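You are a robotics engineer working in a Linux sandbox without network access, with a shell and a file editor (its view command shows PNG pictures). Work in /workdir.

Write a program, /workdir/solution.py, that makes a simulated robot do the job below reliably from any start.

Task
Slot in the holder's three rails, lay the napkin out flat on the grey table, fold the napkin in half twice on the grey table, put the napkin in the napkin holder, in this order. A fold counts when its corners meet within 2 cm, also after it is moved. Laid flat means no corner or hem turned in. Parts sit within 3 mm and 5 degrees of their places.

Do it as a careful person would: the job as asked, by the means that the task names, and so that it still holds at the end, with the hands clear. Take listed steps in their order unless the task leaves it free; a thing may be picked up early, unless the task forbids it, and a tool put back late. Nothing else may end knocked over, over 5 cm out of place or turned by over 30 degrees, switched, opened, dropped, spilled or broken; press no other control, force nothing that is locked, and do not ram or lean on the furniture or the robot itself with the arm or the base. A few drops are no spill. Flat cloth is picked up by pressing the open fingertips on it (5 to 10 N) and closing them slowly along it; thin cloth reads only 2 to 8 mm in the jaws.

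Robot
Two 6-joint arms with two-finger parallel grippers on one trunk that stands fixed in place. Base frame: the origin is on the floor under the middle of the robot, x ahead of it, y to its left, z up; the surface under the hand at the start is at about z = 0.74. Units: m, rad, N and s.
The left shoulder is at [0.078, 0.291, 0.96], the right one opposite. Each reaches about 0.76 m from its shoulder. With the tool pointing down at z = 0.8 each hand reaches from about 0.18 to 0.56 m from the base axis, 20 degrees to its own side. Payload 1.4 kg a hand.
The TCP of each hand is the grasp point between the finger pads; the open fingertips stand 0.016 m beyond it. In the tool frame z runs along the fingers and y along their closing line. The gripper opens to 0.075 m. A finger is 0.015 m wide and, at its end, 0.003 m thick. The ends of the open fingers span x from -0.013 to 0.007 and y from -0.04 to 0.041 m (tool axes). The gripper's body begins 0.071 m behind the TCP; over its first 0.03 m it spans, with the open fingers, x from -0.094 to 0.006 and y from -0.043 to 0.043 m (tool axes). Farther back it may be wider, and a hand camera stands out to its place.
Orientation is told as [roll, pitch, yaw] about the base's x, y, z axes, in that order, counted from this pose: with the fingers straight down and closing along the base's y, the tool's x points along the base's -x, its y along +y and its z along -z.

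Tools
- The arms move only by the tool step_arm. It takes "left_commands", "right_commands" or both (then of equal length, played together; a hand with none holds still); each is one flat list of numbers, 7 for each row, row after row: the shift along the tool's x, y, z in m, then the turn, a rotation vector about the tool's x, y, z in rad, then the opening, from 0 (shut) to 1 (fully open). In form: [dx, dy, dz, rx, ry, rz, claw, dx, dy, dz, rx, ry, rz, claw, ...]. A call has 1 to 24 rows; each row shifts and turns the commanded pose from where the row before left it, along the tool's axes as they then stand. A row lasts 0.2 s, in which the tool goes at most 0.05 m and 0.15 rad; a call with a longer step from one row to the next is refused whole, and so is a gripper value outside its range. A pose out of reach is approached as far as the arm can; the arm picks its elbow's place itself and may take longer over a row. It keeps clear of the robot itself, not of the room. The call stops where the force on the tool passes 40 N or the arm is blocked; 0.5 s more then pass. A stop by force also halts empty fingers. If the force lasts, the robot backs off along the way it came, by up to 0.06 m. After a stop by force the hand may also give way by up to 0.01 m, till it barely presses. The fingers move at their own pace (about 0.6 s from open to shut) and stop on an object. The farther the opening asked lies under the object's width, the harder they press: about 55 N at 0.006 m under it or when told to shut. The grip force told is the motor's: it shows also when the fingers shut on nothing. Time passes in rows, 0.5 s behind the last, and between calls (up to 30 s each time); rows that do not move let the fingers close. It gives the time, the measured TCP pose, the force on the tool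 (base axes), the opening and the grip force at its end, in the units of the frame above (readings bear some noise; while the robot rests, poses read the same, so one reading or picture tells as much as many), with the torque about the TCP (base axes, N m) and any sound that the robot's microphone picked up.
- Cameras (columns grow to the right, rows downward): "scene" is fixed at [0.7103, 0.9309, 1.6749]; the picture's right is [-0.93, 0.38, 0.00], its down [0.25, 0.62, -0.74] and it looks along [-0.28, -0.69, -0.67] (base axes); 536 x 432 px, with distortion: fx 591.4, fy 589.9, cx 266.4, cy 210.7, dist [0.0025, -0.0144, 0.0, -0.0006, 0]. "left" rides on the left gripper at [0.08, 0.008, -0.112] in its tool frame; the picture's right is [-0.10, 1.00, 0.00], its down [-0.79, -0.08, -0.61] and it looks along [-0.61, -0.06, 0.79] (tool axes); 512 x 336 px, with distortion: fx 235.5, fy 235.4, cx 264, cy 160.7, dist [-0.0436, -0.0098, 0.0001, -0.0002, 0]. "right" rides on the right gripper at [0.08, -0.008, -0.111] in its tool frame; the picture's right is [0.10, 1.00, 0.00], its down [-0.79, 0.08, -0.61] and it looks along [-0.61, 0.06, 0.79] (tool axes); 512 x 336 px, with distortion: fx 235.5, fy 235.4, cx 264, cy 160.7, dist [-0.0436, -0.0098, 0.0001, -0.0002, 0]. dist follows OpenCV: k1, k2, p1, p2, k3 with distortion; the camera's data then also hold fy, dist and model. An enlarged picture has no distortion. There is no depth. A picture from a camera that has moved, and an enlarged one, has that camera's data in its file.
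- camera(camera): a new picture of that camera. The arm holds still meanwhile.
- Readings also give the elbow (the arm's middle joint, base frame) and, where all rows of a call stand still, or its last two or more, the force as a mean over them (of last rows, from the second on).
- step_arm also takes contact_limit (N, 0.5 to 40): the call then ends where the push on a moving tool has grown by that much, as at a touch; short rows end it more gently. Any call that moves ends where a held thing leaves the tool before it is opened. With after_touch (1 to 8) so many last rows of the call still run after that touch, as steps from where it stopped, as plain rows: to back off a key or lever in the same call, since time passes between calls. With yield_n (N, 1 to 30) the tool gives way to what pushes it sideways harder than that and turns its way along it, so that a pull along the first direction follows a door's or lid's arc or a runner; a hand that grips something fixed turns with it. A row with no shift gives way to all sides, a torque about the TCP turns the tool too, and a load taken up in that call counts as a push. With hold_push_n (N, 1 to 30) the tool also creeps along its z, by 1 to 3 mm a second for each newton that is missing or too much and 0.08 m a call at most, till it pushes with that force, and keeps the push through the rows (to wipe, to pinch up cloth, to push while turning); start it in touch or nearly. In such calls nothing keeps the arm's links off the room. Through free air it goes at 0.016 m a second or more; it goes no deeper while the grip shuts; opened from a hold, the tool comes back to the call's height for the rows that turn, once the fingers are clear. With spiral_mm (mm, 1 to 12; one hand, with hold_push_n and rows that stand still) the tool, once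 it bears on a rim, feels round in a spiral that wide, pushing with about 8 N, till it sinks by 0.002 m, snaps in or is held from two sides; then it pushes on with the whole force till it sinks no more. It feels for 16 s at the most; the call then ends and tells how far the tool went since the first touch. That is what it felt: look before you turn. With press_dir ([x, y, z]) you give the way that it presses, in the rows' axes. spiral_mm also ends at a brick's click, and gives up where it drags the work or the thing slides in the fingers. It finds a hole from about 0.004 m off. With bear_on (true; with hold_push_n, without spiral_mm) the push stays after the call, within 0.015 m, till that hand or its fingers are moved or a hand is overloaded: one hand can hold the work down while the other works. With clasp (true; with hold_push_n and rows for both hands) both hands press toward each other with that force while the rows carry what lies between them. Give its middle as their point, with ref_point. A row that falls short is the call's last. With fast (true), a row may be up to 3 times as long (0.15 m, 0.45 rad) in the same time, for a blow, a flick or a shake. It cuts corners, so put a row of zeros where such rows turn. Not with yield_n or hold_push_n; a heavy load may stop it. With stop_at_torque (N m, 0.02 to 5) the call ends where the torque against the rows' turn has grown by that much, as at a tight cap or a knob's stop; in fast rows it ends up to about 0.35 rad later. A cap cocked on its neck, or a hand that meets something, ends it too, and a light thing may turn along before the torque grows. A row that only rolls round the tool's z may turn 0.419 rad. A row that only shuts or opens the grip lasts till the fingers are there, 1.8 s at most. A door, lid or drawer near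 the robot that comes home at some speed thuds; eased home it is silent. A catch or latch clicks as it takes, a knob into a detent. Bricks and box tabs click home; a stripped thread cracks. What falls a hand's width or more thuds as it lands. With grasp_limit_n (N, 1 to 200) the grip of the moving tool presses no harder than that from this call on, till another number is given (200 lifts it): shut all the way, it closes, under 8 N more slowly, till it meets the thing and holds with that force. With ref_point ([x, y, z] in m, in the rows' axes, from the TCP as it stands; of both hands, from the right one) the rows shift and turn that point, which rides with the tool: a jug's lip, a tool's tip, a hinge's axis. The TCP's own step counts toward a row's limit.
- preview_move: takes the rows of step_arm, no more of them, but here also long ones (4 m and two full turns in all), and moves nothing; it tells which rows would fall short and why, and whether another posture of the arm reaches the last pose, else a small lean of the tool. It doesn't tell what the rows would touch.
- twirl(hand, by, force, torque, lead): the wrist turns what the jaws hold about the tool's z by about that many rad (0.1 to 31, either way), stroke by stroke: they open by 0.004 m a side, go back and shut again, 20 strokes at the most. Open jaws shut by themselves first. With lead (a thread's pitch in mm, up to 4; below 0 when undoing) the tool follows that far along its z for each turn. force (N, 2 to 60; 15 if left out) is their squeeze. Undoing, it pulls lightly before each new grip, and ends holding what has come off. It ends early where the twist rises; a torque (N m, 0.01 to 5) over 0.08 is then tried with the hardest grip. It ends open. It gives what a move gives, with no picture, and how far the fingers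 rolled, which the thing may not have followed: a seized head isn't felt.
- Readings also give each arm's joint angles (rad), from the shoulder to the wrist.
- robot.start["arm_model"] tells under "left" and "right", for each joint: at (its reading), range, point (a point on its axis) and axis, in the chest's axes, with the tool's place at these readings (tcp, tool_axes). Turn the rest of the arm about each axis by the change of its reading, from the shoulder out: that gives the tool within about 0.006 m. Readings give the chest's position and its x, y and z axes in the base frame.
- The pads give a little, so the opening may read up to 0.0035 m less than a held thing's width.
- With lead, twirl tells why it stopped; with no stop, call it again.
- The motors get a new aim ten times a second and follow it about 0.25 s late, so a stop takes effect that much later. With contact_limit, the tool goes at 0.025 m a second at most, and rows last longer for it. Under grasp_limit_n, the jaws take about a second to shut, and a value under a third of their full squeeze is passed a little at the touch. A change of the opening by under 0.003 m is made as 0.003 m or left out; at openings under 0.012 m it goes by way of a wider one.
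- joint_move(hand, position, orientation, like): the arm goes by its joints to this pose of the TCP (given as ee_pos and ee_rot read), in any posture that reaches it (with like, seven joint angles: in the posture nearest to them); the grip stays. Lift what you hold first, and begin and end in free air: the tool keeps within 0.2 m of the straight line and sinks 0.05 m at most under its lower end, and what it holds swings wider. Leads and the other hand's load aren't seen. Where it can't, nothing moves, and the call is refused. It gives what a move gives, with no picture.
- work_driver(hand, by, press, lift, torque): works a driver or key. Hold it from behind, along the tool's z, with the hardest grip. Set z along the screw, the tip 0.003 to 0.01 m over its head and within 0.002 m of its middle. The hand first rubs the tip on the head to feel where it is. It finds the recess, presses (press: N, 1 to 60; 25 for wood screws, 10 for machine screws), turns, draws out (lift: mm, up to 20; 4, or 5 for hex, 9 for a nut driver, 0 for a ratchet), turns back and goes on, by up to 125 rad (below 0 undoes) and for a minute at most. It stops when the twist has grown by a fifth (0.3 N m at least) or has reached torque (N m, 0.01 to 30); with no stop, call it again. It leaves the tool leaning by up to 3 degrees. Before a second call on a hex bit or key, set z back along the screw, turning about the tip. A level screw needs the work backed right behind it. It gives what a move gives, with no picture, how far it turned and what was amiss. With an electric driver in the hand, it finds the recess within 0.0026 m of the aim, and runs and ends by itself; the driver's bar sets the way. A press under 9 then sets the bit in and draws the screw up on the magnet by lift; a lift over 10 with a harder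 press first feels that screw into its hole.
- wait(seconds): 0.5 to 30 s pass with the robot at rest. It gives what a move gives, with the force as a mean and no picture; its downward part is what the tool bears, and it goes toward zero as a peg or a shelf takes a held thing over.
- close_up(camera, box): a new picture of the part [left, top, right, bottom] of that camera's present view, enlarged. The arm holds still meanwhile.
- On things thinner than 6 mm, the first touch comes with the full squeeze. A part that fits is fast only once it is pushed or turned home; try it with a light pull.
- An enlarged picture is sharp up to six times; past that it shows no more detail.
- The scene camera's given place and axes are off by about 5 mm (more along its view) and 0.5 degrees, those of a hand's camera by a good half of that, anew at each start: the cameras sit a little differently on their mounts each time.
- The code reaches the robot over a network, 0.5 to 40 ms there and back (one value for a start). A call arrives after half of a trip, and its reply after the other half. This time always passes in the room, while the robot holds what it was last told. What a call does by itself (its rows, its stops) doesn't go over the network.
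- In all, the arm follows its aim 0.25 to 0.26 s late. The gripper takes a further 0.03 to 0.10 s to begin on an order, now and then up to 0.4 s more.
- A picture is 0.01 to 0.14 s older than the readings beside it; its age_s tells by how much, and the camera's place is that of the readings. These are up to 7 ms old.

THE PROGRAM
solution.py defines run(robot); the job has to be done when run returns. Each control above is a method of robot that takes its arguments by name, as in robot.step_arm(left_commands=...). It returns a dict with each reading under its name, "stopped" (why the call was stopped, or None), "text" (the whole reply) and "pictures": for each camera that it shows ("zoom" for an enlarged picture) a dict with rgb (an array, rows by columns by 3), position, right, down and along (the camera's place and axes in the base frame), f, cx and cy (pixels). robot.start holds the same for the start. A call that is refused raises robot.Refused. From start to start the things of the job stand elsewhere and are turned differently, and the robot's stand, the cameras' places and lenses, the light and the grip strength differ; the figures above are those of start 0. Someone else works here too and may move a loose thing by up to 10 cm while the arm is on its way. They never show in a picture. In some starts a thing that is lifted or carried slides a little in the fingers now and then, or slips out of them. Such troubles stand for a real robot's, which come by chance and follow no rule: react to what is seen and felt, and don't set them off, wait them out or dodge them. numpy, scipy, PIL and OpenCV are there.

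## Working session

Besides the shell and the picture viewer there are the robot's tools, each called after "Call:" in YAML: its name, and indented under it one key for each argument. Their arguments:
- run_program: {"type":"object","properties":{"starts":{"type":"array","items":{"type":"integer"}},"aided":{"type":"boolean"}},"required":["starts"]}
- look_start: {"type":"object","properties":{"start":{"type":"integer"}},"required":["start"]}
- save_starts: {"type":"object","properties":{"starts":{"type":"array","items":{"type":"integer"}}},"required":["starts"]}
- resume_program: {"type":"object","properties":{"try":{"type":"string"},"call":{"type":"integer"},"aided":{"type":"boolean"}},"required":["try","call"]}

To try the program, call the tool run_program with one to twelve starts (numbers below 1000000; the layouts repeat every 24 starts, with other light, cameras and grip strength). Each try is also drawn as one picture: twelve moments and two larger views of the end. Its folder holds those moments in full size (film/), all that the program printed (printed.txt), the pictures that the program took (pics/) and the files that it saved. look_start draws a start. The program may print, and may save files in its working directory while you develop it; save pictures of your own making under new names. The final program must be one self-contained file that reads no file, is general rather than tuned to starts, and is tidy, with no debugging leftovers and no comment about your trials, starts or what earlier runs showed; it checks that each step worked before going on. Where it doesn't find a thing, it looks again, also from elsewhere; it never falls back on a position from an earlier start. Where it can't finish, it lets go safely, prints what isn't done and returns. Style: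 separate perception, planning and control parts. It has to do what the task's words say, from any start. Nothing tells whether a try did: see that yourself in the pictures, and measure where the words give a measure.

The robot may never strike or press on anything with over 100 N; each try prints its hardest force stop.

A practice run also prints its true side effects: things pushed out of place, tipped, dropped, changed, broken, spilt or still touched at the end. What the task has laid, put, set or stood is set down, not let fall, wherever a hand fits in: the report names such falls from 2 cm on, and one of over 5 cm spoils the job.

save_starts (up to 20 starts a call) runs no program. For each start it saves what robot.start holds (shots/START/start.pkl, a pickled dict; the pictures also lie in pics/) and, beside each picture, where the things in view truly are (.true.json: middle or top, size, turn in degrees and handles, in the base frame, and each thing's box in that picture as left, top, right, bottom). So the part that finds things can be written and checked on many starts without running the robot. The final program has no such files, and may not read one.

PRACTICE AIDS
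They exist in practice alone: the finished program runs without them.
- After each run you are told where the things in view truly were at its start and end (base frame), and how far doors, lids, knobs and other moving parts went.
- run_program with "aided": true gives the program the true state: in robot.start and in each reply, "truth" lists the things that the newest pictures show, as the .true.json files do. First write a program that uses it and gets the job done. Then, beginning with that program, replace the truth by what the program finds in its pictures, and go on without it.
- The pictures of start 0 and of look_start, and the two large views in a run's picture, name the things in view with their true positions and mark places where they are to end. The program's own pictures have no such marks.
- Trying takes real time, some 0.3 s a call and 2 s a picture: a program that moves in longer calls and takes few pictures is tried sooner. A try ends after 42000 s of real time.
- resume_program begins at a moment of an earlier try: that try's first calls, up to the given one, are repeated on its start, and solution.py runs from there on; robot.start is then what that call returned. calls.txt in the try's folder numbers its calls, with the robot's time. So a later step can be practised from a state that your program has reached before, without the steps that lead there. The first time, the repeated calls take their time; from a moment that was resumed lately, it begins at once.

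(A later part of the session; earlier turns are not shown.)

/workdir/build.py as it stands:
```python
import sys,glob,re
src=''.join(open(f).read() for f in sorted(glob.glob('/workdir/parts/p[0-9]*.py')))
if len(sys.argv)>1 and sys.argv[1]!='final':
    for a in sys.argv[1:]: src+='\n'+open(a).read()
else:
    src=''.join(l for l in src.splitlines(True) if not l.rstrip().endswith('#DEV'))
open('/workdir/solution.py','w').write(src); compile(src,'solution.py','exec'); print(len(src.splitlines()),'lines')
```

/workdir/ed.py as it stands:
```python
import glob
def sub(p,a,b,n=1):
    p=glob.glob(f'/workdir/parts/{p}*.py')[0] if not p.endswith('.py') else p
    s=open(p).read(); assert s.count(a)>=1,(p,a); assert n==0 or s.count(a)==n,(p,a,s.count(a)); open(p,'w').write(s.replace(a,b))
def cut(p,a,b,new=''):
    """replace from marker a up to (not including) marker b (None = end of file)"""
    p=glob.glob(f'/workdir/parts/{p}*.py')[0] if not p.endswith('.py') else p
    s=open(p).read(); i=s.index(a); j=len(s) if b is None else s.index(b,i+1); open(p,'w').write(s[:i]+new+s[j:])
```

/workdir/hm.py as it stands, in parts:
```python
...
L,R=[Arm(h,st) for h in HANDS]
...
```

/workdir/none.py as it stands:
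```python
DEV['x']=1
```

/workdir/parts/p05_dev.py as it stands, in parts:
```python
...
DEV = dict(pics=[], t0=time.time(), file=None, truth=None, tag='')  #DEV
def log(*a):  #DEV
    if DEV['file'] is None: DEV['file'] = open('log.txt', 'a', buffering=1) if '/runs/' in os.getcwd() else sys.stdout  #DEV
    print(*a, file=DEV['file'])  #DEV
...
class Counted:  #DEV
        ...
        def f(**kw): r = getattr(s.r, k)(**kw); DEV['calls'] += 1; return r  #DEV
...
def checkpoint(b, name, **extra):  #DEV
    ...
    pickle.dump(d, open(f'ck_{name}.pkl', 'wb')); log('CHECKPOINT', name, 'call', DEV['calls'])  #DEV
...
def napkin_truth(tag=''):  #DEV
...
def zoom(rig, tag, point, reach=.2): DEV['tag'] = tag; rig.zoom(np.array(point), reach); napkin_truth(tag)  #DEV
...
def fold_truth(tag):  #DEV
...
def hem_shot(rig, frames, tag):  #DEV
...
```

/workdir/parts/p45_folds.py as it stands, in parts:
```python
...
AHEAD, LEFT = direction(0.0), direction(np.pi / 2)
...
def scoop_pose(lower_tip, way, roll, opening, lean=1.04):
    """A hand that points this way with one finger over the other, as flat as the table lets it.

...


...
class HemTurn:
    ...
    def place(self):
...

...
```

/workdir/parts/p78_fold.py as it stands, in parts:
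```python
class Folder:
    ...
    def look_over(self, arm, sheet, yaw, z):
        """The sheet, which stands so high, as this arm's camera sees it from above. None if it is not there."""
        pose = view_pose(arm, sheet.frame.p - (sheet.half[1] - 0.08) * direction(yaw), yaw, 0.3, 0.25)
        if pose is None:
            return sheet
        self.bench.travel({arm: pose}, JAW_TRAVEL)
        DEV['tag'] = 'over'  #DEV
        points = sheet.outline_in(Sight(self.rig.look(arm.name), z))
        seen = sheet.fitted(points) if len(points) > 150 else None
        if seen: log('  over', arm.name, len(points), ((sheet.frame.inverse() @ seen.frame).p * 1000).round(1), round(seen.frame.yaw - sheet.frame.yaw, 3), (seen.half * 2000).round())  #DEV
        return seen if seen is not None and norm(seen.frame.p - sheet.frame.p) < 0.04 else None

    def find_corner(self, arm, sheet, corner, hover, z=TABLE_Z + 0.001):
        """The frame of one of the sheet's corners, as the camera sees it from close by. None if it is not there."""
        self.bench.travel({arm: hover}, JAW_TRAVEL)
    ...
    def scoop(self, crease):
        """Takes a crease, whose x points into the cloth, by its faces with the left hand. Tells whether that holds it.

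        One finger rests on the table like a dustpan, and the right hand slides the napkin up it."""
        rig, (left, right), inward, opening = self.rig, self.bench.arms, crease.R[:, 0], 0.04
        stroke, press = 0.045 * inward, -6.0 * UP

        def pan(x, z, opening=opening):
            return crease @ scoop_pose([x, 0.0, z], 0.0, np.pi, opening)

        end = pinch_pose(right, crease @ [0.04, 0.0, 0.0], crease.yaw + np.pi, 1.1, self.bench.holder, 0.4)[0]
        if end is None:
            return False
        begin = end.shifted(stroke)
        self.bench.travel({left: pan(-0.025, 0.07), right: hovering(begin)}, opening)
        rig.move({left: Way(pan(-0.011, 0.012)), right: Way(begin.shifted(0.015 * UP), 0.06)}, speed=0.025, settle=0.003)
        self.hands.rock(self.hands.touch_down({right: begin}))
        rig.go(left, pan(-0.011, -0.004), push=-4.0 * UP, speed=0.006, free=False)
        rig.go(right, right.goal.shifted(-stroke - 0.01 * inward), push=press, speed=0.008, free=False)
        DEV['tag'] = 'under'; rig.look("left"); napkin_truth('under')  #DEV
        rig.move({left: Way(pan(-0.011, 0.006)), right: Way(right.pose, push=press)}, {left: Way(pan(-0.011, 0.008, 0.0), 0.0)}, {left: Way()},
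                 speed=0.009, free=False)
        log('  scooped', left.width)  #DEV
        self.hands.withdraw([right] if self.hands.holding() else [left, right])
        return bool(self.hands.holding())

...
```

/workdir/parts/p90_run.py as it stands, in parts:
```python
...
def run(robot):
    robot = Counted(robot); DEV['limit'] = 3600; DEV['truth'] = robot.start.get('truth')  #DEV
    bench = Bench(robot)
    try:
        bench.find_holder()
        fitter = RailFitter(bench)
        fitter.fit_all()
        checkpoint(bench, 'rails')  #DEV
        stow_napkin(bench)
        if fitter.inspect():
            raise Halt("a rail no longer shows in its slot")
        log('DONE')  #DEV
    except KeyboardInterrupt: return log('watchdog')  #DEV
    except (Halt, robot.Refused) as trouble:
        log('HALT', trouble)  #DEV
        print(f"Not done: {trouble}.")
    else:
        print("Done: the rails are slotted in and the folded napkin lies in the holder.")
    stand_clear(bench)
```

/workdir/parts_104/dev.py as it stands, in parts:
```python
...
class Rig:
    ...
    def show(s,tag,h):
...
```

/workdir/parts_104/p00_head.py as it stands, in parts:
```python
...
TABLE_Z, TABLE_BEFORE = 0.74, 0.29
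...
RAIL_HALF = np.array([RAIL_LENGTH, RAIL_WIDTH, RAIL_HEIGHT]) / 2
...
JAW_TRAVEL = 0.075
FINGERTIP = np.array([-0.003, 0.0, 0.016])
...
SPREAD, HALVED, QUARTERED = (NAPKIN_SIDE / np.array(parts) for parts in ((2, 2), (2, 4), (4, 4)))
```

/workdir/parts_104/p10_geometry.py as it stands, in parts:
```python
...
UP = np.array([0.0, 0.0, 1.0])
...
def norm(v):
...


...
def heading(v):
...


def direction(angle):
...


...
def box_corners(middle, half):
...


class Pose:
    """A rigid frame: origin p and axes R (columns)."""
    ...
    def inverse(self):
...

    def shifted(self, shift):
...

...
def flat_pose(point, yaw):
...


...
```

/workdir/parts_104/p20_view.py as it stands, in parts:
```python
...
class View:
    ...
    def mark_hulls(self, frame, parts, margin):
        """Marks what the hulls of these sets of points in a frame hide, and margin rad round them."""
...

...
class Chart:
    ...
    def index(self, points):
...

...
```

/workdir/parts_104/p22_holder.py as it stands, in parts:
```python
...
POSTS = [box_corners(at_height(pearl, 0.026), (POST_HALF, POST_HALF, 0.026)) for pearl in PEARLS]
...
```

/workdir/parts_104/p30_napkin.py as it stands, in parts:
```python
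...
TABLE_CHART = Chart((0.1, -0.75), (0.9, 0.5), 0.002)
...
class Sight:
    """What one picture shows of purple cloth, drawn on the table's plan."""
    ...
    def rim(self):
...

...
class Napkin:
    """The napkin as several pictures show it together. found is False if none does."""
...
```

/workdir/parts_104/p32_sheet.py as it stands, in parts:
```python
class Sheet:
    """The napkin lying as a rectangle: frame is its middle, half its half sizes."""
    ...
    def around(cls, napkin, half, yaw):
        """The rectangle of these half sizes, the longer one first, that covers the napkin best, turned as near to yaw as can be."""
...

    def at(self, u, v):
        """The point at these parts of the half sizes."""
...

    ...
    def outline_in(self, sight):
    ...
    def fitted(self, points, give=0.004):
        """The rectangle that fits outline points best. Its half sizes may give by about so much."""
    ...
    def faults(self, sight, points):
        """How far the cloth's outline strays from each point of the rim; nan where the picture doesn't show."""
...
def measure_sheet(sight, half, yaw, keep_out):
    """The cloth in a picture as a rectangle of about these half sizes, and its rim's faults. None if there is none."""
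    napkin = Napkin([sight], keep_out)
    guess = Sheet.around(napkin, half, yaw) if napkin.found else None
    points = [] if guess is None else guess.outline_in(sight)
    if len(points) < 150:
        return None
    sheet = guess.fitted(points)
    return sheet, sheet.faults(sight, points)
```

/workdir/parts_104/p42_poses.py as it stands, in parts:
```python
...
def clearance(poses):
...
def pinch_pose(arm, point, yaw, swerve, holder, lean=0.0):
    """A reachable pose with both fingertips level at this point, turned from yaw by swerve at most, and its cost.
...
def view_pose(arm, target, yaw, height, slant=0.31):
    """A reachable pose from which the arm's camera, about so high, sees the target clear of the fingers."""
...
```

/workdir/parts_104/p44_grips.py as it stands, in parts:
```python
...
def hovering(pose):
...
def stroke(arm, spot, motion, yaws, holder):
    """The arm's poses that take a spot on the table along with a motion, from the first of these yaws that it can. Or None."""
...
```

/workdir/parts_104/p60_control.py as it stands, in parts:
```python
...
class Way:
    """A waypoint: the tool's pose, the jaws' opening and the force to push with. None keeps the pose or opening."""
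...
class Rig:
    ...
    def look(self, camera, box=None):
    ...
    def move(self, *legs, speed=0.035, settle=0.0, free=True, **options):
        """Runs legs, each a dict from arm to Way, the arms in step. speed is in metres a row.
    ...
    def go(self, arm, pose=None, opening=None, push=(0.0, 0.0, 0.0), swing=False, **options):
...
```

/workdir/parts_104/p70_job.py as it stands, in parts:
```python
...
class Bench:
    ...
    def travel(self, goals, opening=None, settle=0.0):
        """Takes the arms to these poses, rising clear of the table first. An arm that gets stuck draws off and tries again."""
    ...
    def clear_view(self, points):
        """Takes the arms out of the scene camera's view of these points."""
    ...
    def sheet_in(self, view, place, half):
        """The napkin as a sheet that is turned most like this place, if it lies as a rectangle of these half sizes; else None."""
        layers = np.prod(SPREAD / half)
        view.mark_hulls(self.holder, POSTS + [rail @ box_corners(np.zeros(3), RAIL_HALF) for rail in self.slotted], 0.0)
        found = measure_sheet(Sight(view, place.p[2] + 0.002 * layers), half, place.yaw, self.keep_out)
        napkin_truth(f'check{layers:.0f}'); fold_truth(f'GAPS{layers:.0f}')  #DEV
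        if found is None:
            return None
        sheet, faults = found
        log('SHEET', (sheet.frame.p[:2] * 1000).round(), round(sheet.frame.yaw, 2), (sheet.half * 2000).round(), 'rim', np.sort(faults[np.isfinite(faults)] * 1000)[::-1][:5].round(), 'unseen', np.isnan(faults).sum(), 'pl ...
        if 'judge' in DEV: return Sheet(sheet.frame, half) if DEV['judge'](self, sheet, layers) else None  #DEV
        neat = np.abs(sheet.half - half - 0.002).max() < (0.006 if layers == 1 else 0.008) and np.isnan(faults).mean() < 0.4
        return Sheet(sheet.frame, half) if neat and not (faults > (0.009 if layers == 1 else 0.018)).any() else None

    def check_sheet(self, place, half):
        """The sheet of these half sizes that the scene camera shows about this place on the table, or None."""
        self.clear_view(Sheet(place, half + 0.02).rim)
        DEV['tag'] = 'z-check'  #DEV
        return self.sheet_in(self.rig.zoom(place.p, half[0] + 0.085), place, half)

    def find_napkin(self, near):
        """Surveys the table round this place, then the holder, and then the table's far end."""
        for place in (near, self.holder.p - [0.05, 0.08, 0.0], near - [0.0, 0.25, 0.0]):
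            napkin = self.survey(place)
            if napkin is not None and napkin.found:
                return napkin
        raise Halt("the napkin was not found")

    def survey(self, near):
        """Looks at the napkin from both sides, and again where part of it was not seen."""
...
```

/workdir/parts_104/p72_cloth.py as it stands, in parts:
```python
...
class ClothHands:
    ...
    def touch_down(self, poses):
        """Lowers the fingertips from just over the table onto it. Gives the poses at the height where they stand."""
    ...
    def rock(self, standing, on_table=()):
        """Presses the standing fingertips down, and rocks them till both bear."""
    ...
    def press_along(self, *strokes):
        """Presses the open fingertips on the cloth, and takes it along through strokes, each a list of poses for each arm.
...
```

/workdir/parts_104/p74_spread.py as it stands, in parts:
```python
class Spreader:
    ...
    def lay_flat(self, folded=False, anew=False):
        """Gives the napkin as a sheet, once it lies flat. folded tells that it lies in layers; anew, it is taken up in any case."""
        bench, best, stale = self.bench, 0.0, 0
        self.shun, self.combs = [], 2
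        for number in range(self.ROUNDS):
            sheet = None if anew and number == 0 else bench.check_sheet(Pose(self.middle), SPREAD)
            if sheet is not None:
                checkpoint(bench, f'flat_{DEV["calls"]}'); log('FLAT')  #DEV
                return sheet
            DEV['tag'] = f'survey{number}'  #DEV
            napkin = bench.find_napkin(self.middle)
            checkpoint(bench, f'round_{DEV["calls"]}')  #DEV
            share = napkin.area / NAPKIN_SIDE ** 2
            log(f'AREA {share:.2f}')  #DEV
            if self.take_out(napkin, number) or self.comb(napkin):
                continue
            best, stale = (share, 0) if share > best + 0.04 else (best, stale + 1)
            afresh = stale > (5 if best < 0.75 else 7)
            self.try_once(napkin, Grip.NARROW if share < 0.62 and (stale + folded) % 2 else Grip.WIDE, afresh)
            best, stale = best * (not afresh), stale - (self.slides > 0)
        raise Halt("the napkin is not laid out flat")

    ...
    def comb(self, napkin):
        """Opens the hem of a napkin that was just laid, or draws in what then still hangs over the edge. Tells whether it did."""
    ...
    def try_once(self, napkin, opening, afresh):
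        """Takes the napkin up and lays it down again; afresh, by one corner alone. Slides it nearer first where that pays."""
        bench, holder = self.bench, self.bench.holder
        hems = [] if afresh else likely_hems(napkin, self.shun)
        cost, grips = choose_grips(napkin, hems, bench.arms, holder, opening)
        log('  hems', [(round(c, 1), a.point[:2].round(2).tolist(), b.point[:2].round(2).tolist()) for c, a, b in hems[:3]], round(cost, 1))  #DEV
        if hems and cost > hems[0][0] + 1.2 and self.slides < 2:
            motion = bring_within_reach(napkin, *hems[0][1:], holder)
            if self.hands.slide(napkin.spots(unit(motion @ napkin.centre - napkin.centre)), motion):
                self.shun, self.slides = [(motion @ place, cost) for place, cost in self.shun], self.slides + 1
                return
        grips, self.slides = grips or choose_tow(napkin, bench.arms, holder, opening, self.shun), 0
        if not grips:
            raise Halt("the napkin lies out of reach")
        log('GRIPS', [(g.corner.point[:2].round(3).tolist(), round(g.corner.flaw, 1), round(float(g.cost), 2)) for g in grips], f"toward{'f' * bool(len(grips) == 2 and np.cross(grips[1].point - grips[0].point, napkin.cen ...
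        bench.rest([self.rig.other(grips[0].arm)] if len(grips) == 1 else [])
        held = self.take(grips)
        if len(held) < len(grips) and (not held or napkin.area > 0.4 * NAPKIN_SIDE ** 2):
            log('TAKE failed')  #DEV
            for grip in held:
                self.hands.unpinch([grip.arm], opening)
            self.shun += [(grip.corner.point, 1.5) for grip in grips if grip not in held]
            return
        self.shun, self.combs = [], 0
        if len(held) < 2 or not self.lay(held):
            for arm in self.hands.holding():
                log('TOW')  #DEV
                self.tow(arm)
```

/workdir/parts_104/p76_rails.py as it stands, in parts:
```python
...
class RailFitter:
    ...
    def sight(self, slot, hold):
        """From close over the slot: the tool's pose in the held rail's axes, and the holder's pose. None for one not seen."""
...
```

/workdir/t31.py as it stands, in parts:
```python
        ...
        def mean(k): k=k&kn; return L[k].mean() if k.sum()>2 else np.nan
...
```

```bash
cd /workdir && cp -r parts parts_110 && python - <<'E'
from ed import *
cut('p78','''        One finger rests on the table like a dustpan''','''        log('  scooped\'''','''        One finger rests on the table like a dustpan, and the right hand slides the napkin up it. That rolls the crease over,
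        so the finger runs along under it before the jaws shut."""
        rig, (left, right), inward, press = self.rig, self.bench.arms, crease.R[:, 0], -6.0 * UP

        def pan(y, z, opening=0.04, x=-0.011):
            return crease @ scoop_pose([x, y, z], 0.0, np.pi, opening)

        end = pinch_pose(right, crease @ [0.04, 0.02, 0.0], crease.yaw + np.pi, 1.1, self.bench.holder, 0.4)[0]
        if end is None:
            return False
        begin = end.shifted(0.04 * inward)
        self.bench.travel({left: pan(0.04, 0.07, x=-0.025), right: hovering(begin)}, 0.04)
        rig.move({left: Way(pan(0.04, 0.012)), right: Way(begin.shifted(0.015 * UP), 0.06)}, speed=0.025, settle=0.003)
        self.hands.rock(self.hands.touch_down({right: begin}))
        rig.go(left, pan(0.04, -0.004), push=-4.0 * UP, speed=0.006, free=False)
        rig.go(right, right.goal.shifted(-0.05 * inward), push=press, speed=0.008, free=False)
        rig.move({left: Way(pan(0.04, 0.01)), right: Way(right.pose, push=press)}, {left: Way(pan(-0.025, 0.01))}, speed=0.009, free=False)
        DEV['tag'] = 'under'; rig.look("left"); hem_shot(rig, {left: crease}, 'under')  #DEV
        rig.move({left: Way(pan(0.0, 0.01))}, {left: Way(pan(0.0, 0.012, 0.0), 0.0)}, {left: Way()}, speed=0.009, free=False)
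''')
sub('p78',"        for _ in range(4):\n            if sheet is None or norm","        for _ in range(6):\n            if sheet is None or norm")
# sheets with faults
sub('p32','''    """The napkin lying as a rectangle: frame is its middle, half its half sizes."""''','''    """The napkin lying as a rectangle: frame is its middle, half its half sizes.

    Once it is measured, faults tells how far the cloth's outline strays from each point of the rim; nan where that didn't show."""''')
sub('p32',"self.frame, self.half = frame, np.array(half, float)","self.frame, self.half, self.faults = frame, np.array(half, float), None")
cut('p32','    def faults(self',None,'''    def measured(self, sight):
        """This sheet as a picture shows it, or None."""
        points = self.outline_in(sight)
        if len(points) < 150:
            return None
        sheet = self.fitted(points)
        shown = ndimage.map_coordinates(ndimage.binary_erosion(sight.known, iterations=6), TABLE_CHART.index(sheet.rim).T, order=0)
        gaps = np.linalg.norm(sheet.rim[:, None, :2] - points[None, :, :2], axis=-1).min(axis=1)
        sheet.faults = np.where(shown, gaps, np.nan)
        return sheet

    def has_size(self, half):
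        return np.abs(self.half - half - 0.002).max() < (0.006 if (half == SPREAD).all() else 0.008)

    def ragged(self, half):
        """The points of the rim where a sheet of these half sizes lacks a corner or a piece of hem, or has cloth sticking out."""
        return self.rim[self.faults > (0.01 + 0.0025 * self.CORNERS if (half == SPREAD).all() else 0.018)]

    def is_neat(self, half):
        return self.has_size(half) and len(self.ragged(half)) == 0 and np.isnan(self.faults).mean() < 0.4


def measure_sheet(sight, half, yaw, keep_out):
    """The cloth in a picture as a rectangle of about these half sizes. None if there is none."""
    napkin = Napkin([sight], keep_out)
    return Sheet.around(napkin, half, yaw).measured(sight) if napkin.found else None
''')
sub('p32',"(-s, 1), (-1, -s))])\n","(-s, 1), (-1, -s))])\n    CORNERS = np.abs(RIM).min(axis=1) == 1\n")
cut('p70','    def sheet_in(self','    def find_napkin','''    def sight_of(self, view, z):
        """What a picture shows of cloth at this height, clear of the holder's posts and rails."""
        view.mark_hulls(self.holder, POSTS + [rail @ box_corners(np.zeros(3), RAIL_HALF) for rail in self.slotted], 0.0)
        return Sight(view, z)

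    def sheet_in(self, view, place, half):
        """The napkin as a sheet of about these half sizes that is turned most like this place, or None."""
        layers = np.prod(SPREAD / half)
        sheet = measure_sheet(self.sight_of(view, place.p[2] + 0.002 * layers), half, place.yaw, self.keep_out)
        napkin_truth(f'check{layers:.0f}'); fold_truth(f'GAPS{layers:.0f}')  #DEV
        if sheet: f = sheet.faults; log('SHEET', (sheet.frame.p[:2] * 1000).round(), round(sheet.frame.yaw, 2), (sheet.half * 2000).round(), 'rim', np.sort(f[np.isfinite(f)] * 1000)[::-1][:5].round(), 'unseen', np.isnan(f).sum(), 'place', (place.p[:2] * 1000).round(), round(place.yaw, 2))  #DEV
        return sheet

    def look_over(self, arm, sheet, yaw, z):
        """The sheet, which stands so high, as this arm's camera sees it from above. None if it is not there."""
        pose = view_pose(arm, sheet.frame.p - (sheet.half[1] - 0.08) * direction(yaw), yaw, 0.3, 0.25)
        if pose is None:
            return sheet
        self.travel({arm: pose}, JAW_TRAVEL)
        DEV['tag'] = 'over'  #DEV
        seen = sheet.measured(self.sight_of(self.rig.look(arm.name), z))
        if seen: log('  over', arm.name, ((sheet.frame.inverse() @ seen.frame).p * 1000).round(1), round(seen.frame.yaw - sheet.frame.yaw, 3), (seen.half * 2000).round(), (seen.faults[:4] * 1000).round())  #DEV
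        return seen if seen is not None and norm(seen.frame.p - sheet.frame.p) < 0.04 else None

    def see_sheet(self, place, half):
        """The napkin about this place on the table as a sheet, or None. A hand looks at a corner that the scene camera can't see."""
        self.clear_view(Sheet(place, half + 0.02).rim)
        DEV['tag'] = 'z-check'  #DEV
        sheet = self.sheet_in(self.rig.zoom(place.p, half[0] + 0.085), place, half)
        if sheet is not None and sheet.has_size(half) and len(sheet.ragged(half)) == 0:
            hidden = sheet.rim[np.isnan(sheet.faults) & Sheet.CORNERS] - sheet.frame.p
            for arm in [arm for arm in self.arms if (arm.side * hidden[:, 1] > 0).any()]:
                seen = self.look_over(arm, sheet, -0.7 * arm.side, TABLE_Z + 0.003)
                sheet.faults = np.where(np.isnan(sheet.faults), (seen or sheet).faults, sheet.faults)
        return sheet

    def check_sheet(self, place, half):
        """The napkin as a sheet of these half sizes, if it lies neatly about this place on the table; else None."""
        sheet = self.see_sheet(place, half)
        if sheet and 'judge' in DEV: return Sheet(sheet.frame, half)  #DEV
        return Sheet(sheet.frame, half) if sheet is not None and sheet.is_neat(half) else None

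''')
cut('p78','    def look_over(self','    def find_corner','')
sub('p78','self.look_over(arm, sheet, tool_yaw','self.bench.look_over(arm, sheet, tool_yaw')
sub('p78','seen = self.look_over(arm, sheet, -0.7','seen = bench.look_over(arm, sheet, -0.7')
sub('p78','return sheet if sheet is not None and np.abs(inside','return sheet if sheet is not None and sheet.is_neat(QUARTERED) and np.abs(inside')
sub('p44','''class Comb:''','''def plan_turn(arms, frames, holder):
    """Strokes of both hands that take the spread napkin from each of these frames to the next. None if the arms can't."""
    strokes = []
    for begin, end in zip(frames, frames[1:]):
        motion = end @ begin.inverse()
        for across in np.pi / 2 - motion.yaw / 2 + np.array([0.0, 0.3, -0.3, 0.6, 0.9]):
            both = {arm: stroke(arm, begin.p + 0.115 * arm.side * direction(across), motion,
                                -motion.yaw / 2 - arm.side * np.array([0.3, 0.6, 0.0, 0.9]), holder) for arm in arms}
            if all(both.values()) and min(clearance(dict(zip(both, poses))) for poses in zip(*both.values())) > 0.03:
                strokes.append(both)
                break
        else:
            return None
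    return strokes


class Comb:''')
cut('p74','''        self.shun, self.slides, self.combs = [], 0, 0''','''            DEV['tag'] = f'survey''','''        self.shun, self.slides, self.combs, self.turns = [], 0, 0, 0

    def lay_flat(self, folded=False, anew=False):
        """Gives the napkin as a sheet, once it lies flat. folded tells that it lies in layers; anew, it is taken up in any case."""
        bench, best, stale = self.bench, 0.0, 0
        self.shun, self.combs, self.turns = [], 2, 0
        for number in range(self.ROUNDS):
            sheet = None if anew and number == 0 else bench.see_sheet(Pose(self.middle), SPREAD)
            if sheet is not None and sheet.is_neat(SPREAD):
                checkpoint(bench, f'flat_{DEV["calls"]}'); log('FLAT')  #DEV
                return Sheet(sheet.frame, SPREAD)
''')
sub('p74','''self.comb(napkin):
                continue''','''self.comb(napkin) or share > 0.85 and self.turn(sheet):
                continue''')
sub('p74','''    @property
    def near(self):''','''    def turn(self, sheet):
        """Gives a spread sheet a quarter turn that brings a flap toward the table's edge, to be opened there. Tells whether it did.

        A flap that has been over the edge is folded upward: then the far hem is to be taken, which turns the sheet over."""
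        if sheet is None:
            return False
        flaps = sheet.frame.inverse() @ sheet.ragged(SPREAD)
        far = flaps[flaps[:, 0] > -0.1]
        if abs(self.turns) == 3 or len(far) == 0 and sheet.has_size(SPREAD):
            self.shun += [(sheet.at(-1, side), 4.0) for side in (-1, 1)]
            log('FLIP')  #DEV
            return False
        way = np.sign(self.turns) or (-1 if far[:, 1].sum() < 0 else 1)
        frames = [sheet.frame, flat_pose(self.middle - 0.04 * self.ACROSS, way * np.pi / 4), flat_pose(self.middle, way * 1.65)]
        strokes = plan_turn(self.bench.arms, frames, self.bench.holder)
        log('TURN', way, bool(strokes))  #DEV
        if strokes:
            self.hands.press_along(*strokes)
            self.turns, self.combs = self.turns + way, 0
        return bool(strokes)

    @property
    def near(self):''')
sub('p74',"        self.shun, self.combs = [], 0\n","        self.shun, self.combs, self.turns = [], 0, 0\n")
E
python build.py none.py; cat hm.py; cat > t72.py <<'E'
from hm import *
import types
for H in [(.54,.255),(.54,.305),(.54,.205),(.49,.305),(.49,.105),(.44,.205),(.49,.155),(.44,.155),(.54,.155),(.49,.205)]:
    h=flat_pose([*H,TABLE_Z],0); sp=object.__new__(Spreader); sp.bench=types.SimpleNamespace(holder=h); m=sp.middle; out=[]
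    for way in (1,-1):
        t=time.time(); st=plan_turn([L,R],[flat_pose(m,0),flat_pose(m-.04*LEFT,way*np.pi/4),flat_pose(m,way*1.65)],h)
        out.append(st and [round(heading(s[L][0]@FINGERTIP-s[R][0]@FINGERTIP),2) for s in st]); out.append(round(time.time()-t,1))
    print(H,m[:2],out)
E
python t72.py
```

```text
2923 lines
from lib import *
from scipy.spatial import cKDTree
exec(open('expc.py').read())
st=pickle.load(open(glob.glob('shots/*/start.pkl')[0],'rb'))
L,R=[Arm(h,st) for h in HANDS]
def box(lo,hi,n=.008): return np.stack(np.meshgrid(*[np.linspace(a,b,max(2,int((b-a)/n)+1)) for a,b in zip(lo,hi)]),-1).reshape(-1,3)
F=np.array(FINGER_SHAPE); w=np.random.RandomState(0).dirichlet([.25]*len(F),400); F=np.vstack([F,w@F])
BODY=np.vstack([box((-.094,-.043,-.101),(.006,.043,-.071)),box((-.078,-.033,-.2),(-.01,.033,-.1)),box((0,-.012,-.13),(.1,.012,-.11)),box((.068,-.02,-.135),(.103,.02,-.1))])
def cloud(p,op): return p@np.vstack([BODY,F+[0,op/2,0],(F+[0,op/2,0])*[1,-1,1]])
def gap(p,op,q,oq): return cKDTree(cloud(p,op)).query(cloud(q,oq))[0].min()
(0.54, 0.255) [ 0.423 -0.125] [[1.18, 1.14], 0.1, [1.96, 2.0], 0.1]
(0.54, 0.305) [ 0.423 -0.125] [[1.18, 1.14], 0.1, [1.96, 2.0], 0.1]
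(0.54, 0.205) [ 0.423 -0.127] [[1.18, 1.14], 0.1, [1.96, 2.0], 0.1]
(0.49, 0.305) [ 0.41  -0.125] [[1.18, 1.14], 0.1, [1.96, 2.0], 0.1]
(0.49, 0.105) [ 0.385 -0.227] [[1.18, 1.14], 0.1, [1.96, 2.0], 0.1]
(0.44, 0.205) [ 0.41  -0.127] [[1.18, 1.14], 0.1, [1.96, 2.0], 0.1]
(0.49, 0.155) [ 0.3875 -0.177 ] [[1.18, 1.14], 0.1, [1.96, 2.0], 0.1]
(0.44, 0.155) [ 0.3875 -0.177 ] [[1.18, 1.14], 0.1, [1.96, 2.0], 0.1]
(0.54, 0.155) [ 0.423 -0.177] [[1.18, 1.14], 0.1, [1.96, 2.0], 0.1]
(0.49, 0.205) [ 0.41  -0.127] [[1.18, 1.14], 0.1, [1.96, 2.0], 0.1]
```

```bash
cd /workdir && sed -i "s/DEV\['limit'\] = 3600/DEV['limit'] = 2100/" parts/p90_run.py && python build.py none.py && cat st.py
```

```text
2923 lines
import sys,glob,re
for d in sorted(glob.glob('runs/'+sys.argv[1])):
    out=[]; real=''
    for l in open(d+'/log.txt'):
        if l.startswith('    t='): real=l.split()[1][5:]
        elif l.startswith('NAPKIN check'): out.append(' >'+re.search(r'open (\S+)',l)[1][1:]+' |')
        elif l.startswith('NAPKIN z-let'): out.append(' let'+re.search(r'open (\S+)',l)[1][1:])
        elif l.startswith('GRIPS'): out.append(' '+l.split()[-1].replace('away','A').replace('toward','T'))
        elif l.startswith(('TOW','SHORT','TAKE','FIX','SLIDE','COMB','FLAT')): out.append(' '+l.split()[0])
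        elif l.startswith(('FOLD1','FOLD2','PUT','DONE','HALT','FOLD no','ERROR','watchdog')): out.append(' '+re.sub(r'\.? +',' ',l.strip())[:50])
        elif 'TEXT' in l and 'left the tool' not in l:
            w=' !'+('body' if 'body' in l else 'other' if 'other arm' in l else 'blocked' if 'blocked' in l else 'force' if 'force' in l else 'sound' if 'sound' in l or 'thud' in l else 'joint')
            if out[-1:]!=[w]: out.append(w)
    print(d.split('start')[-1]+':',''.join(out),f'[{real}]')
```

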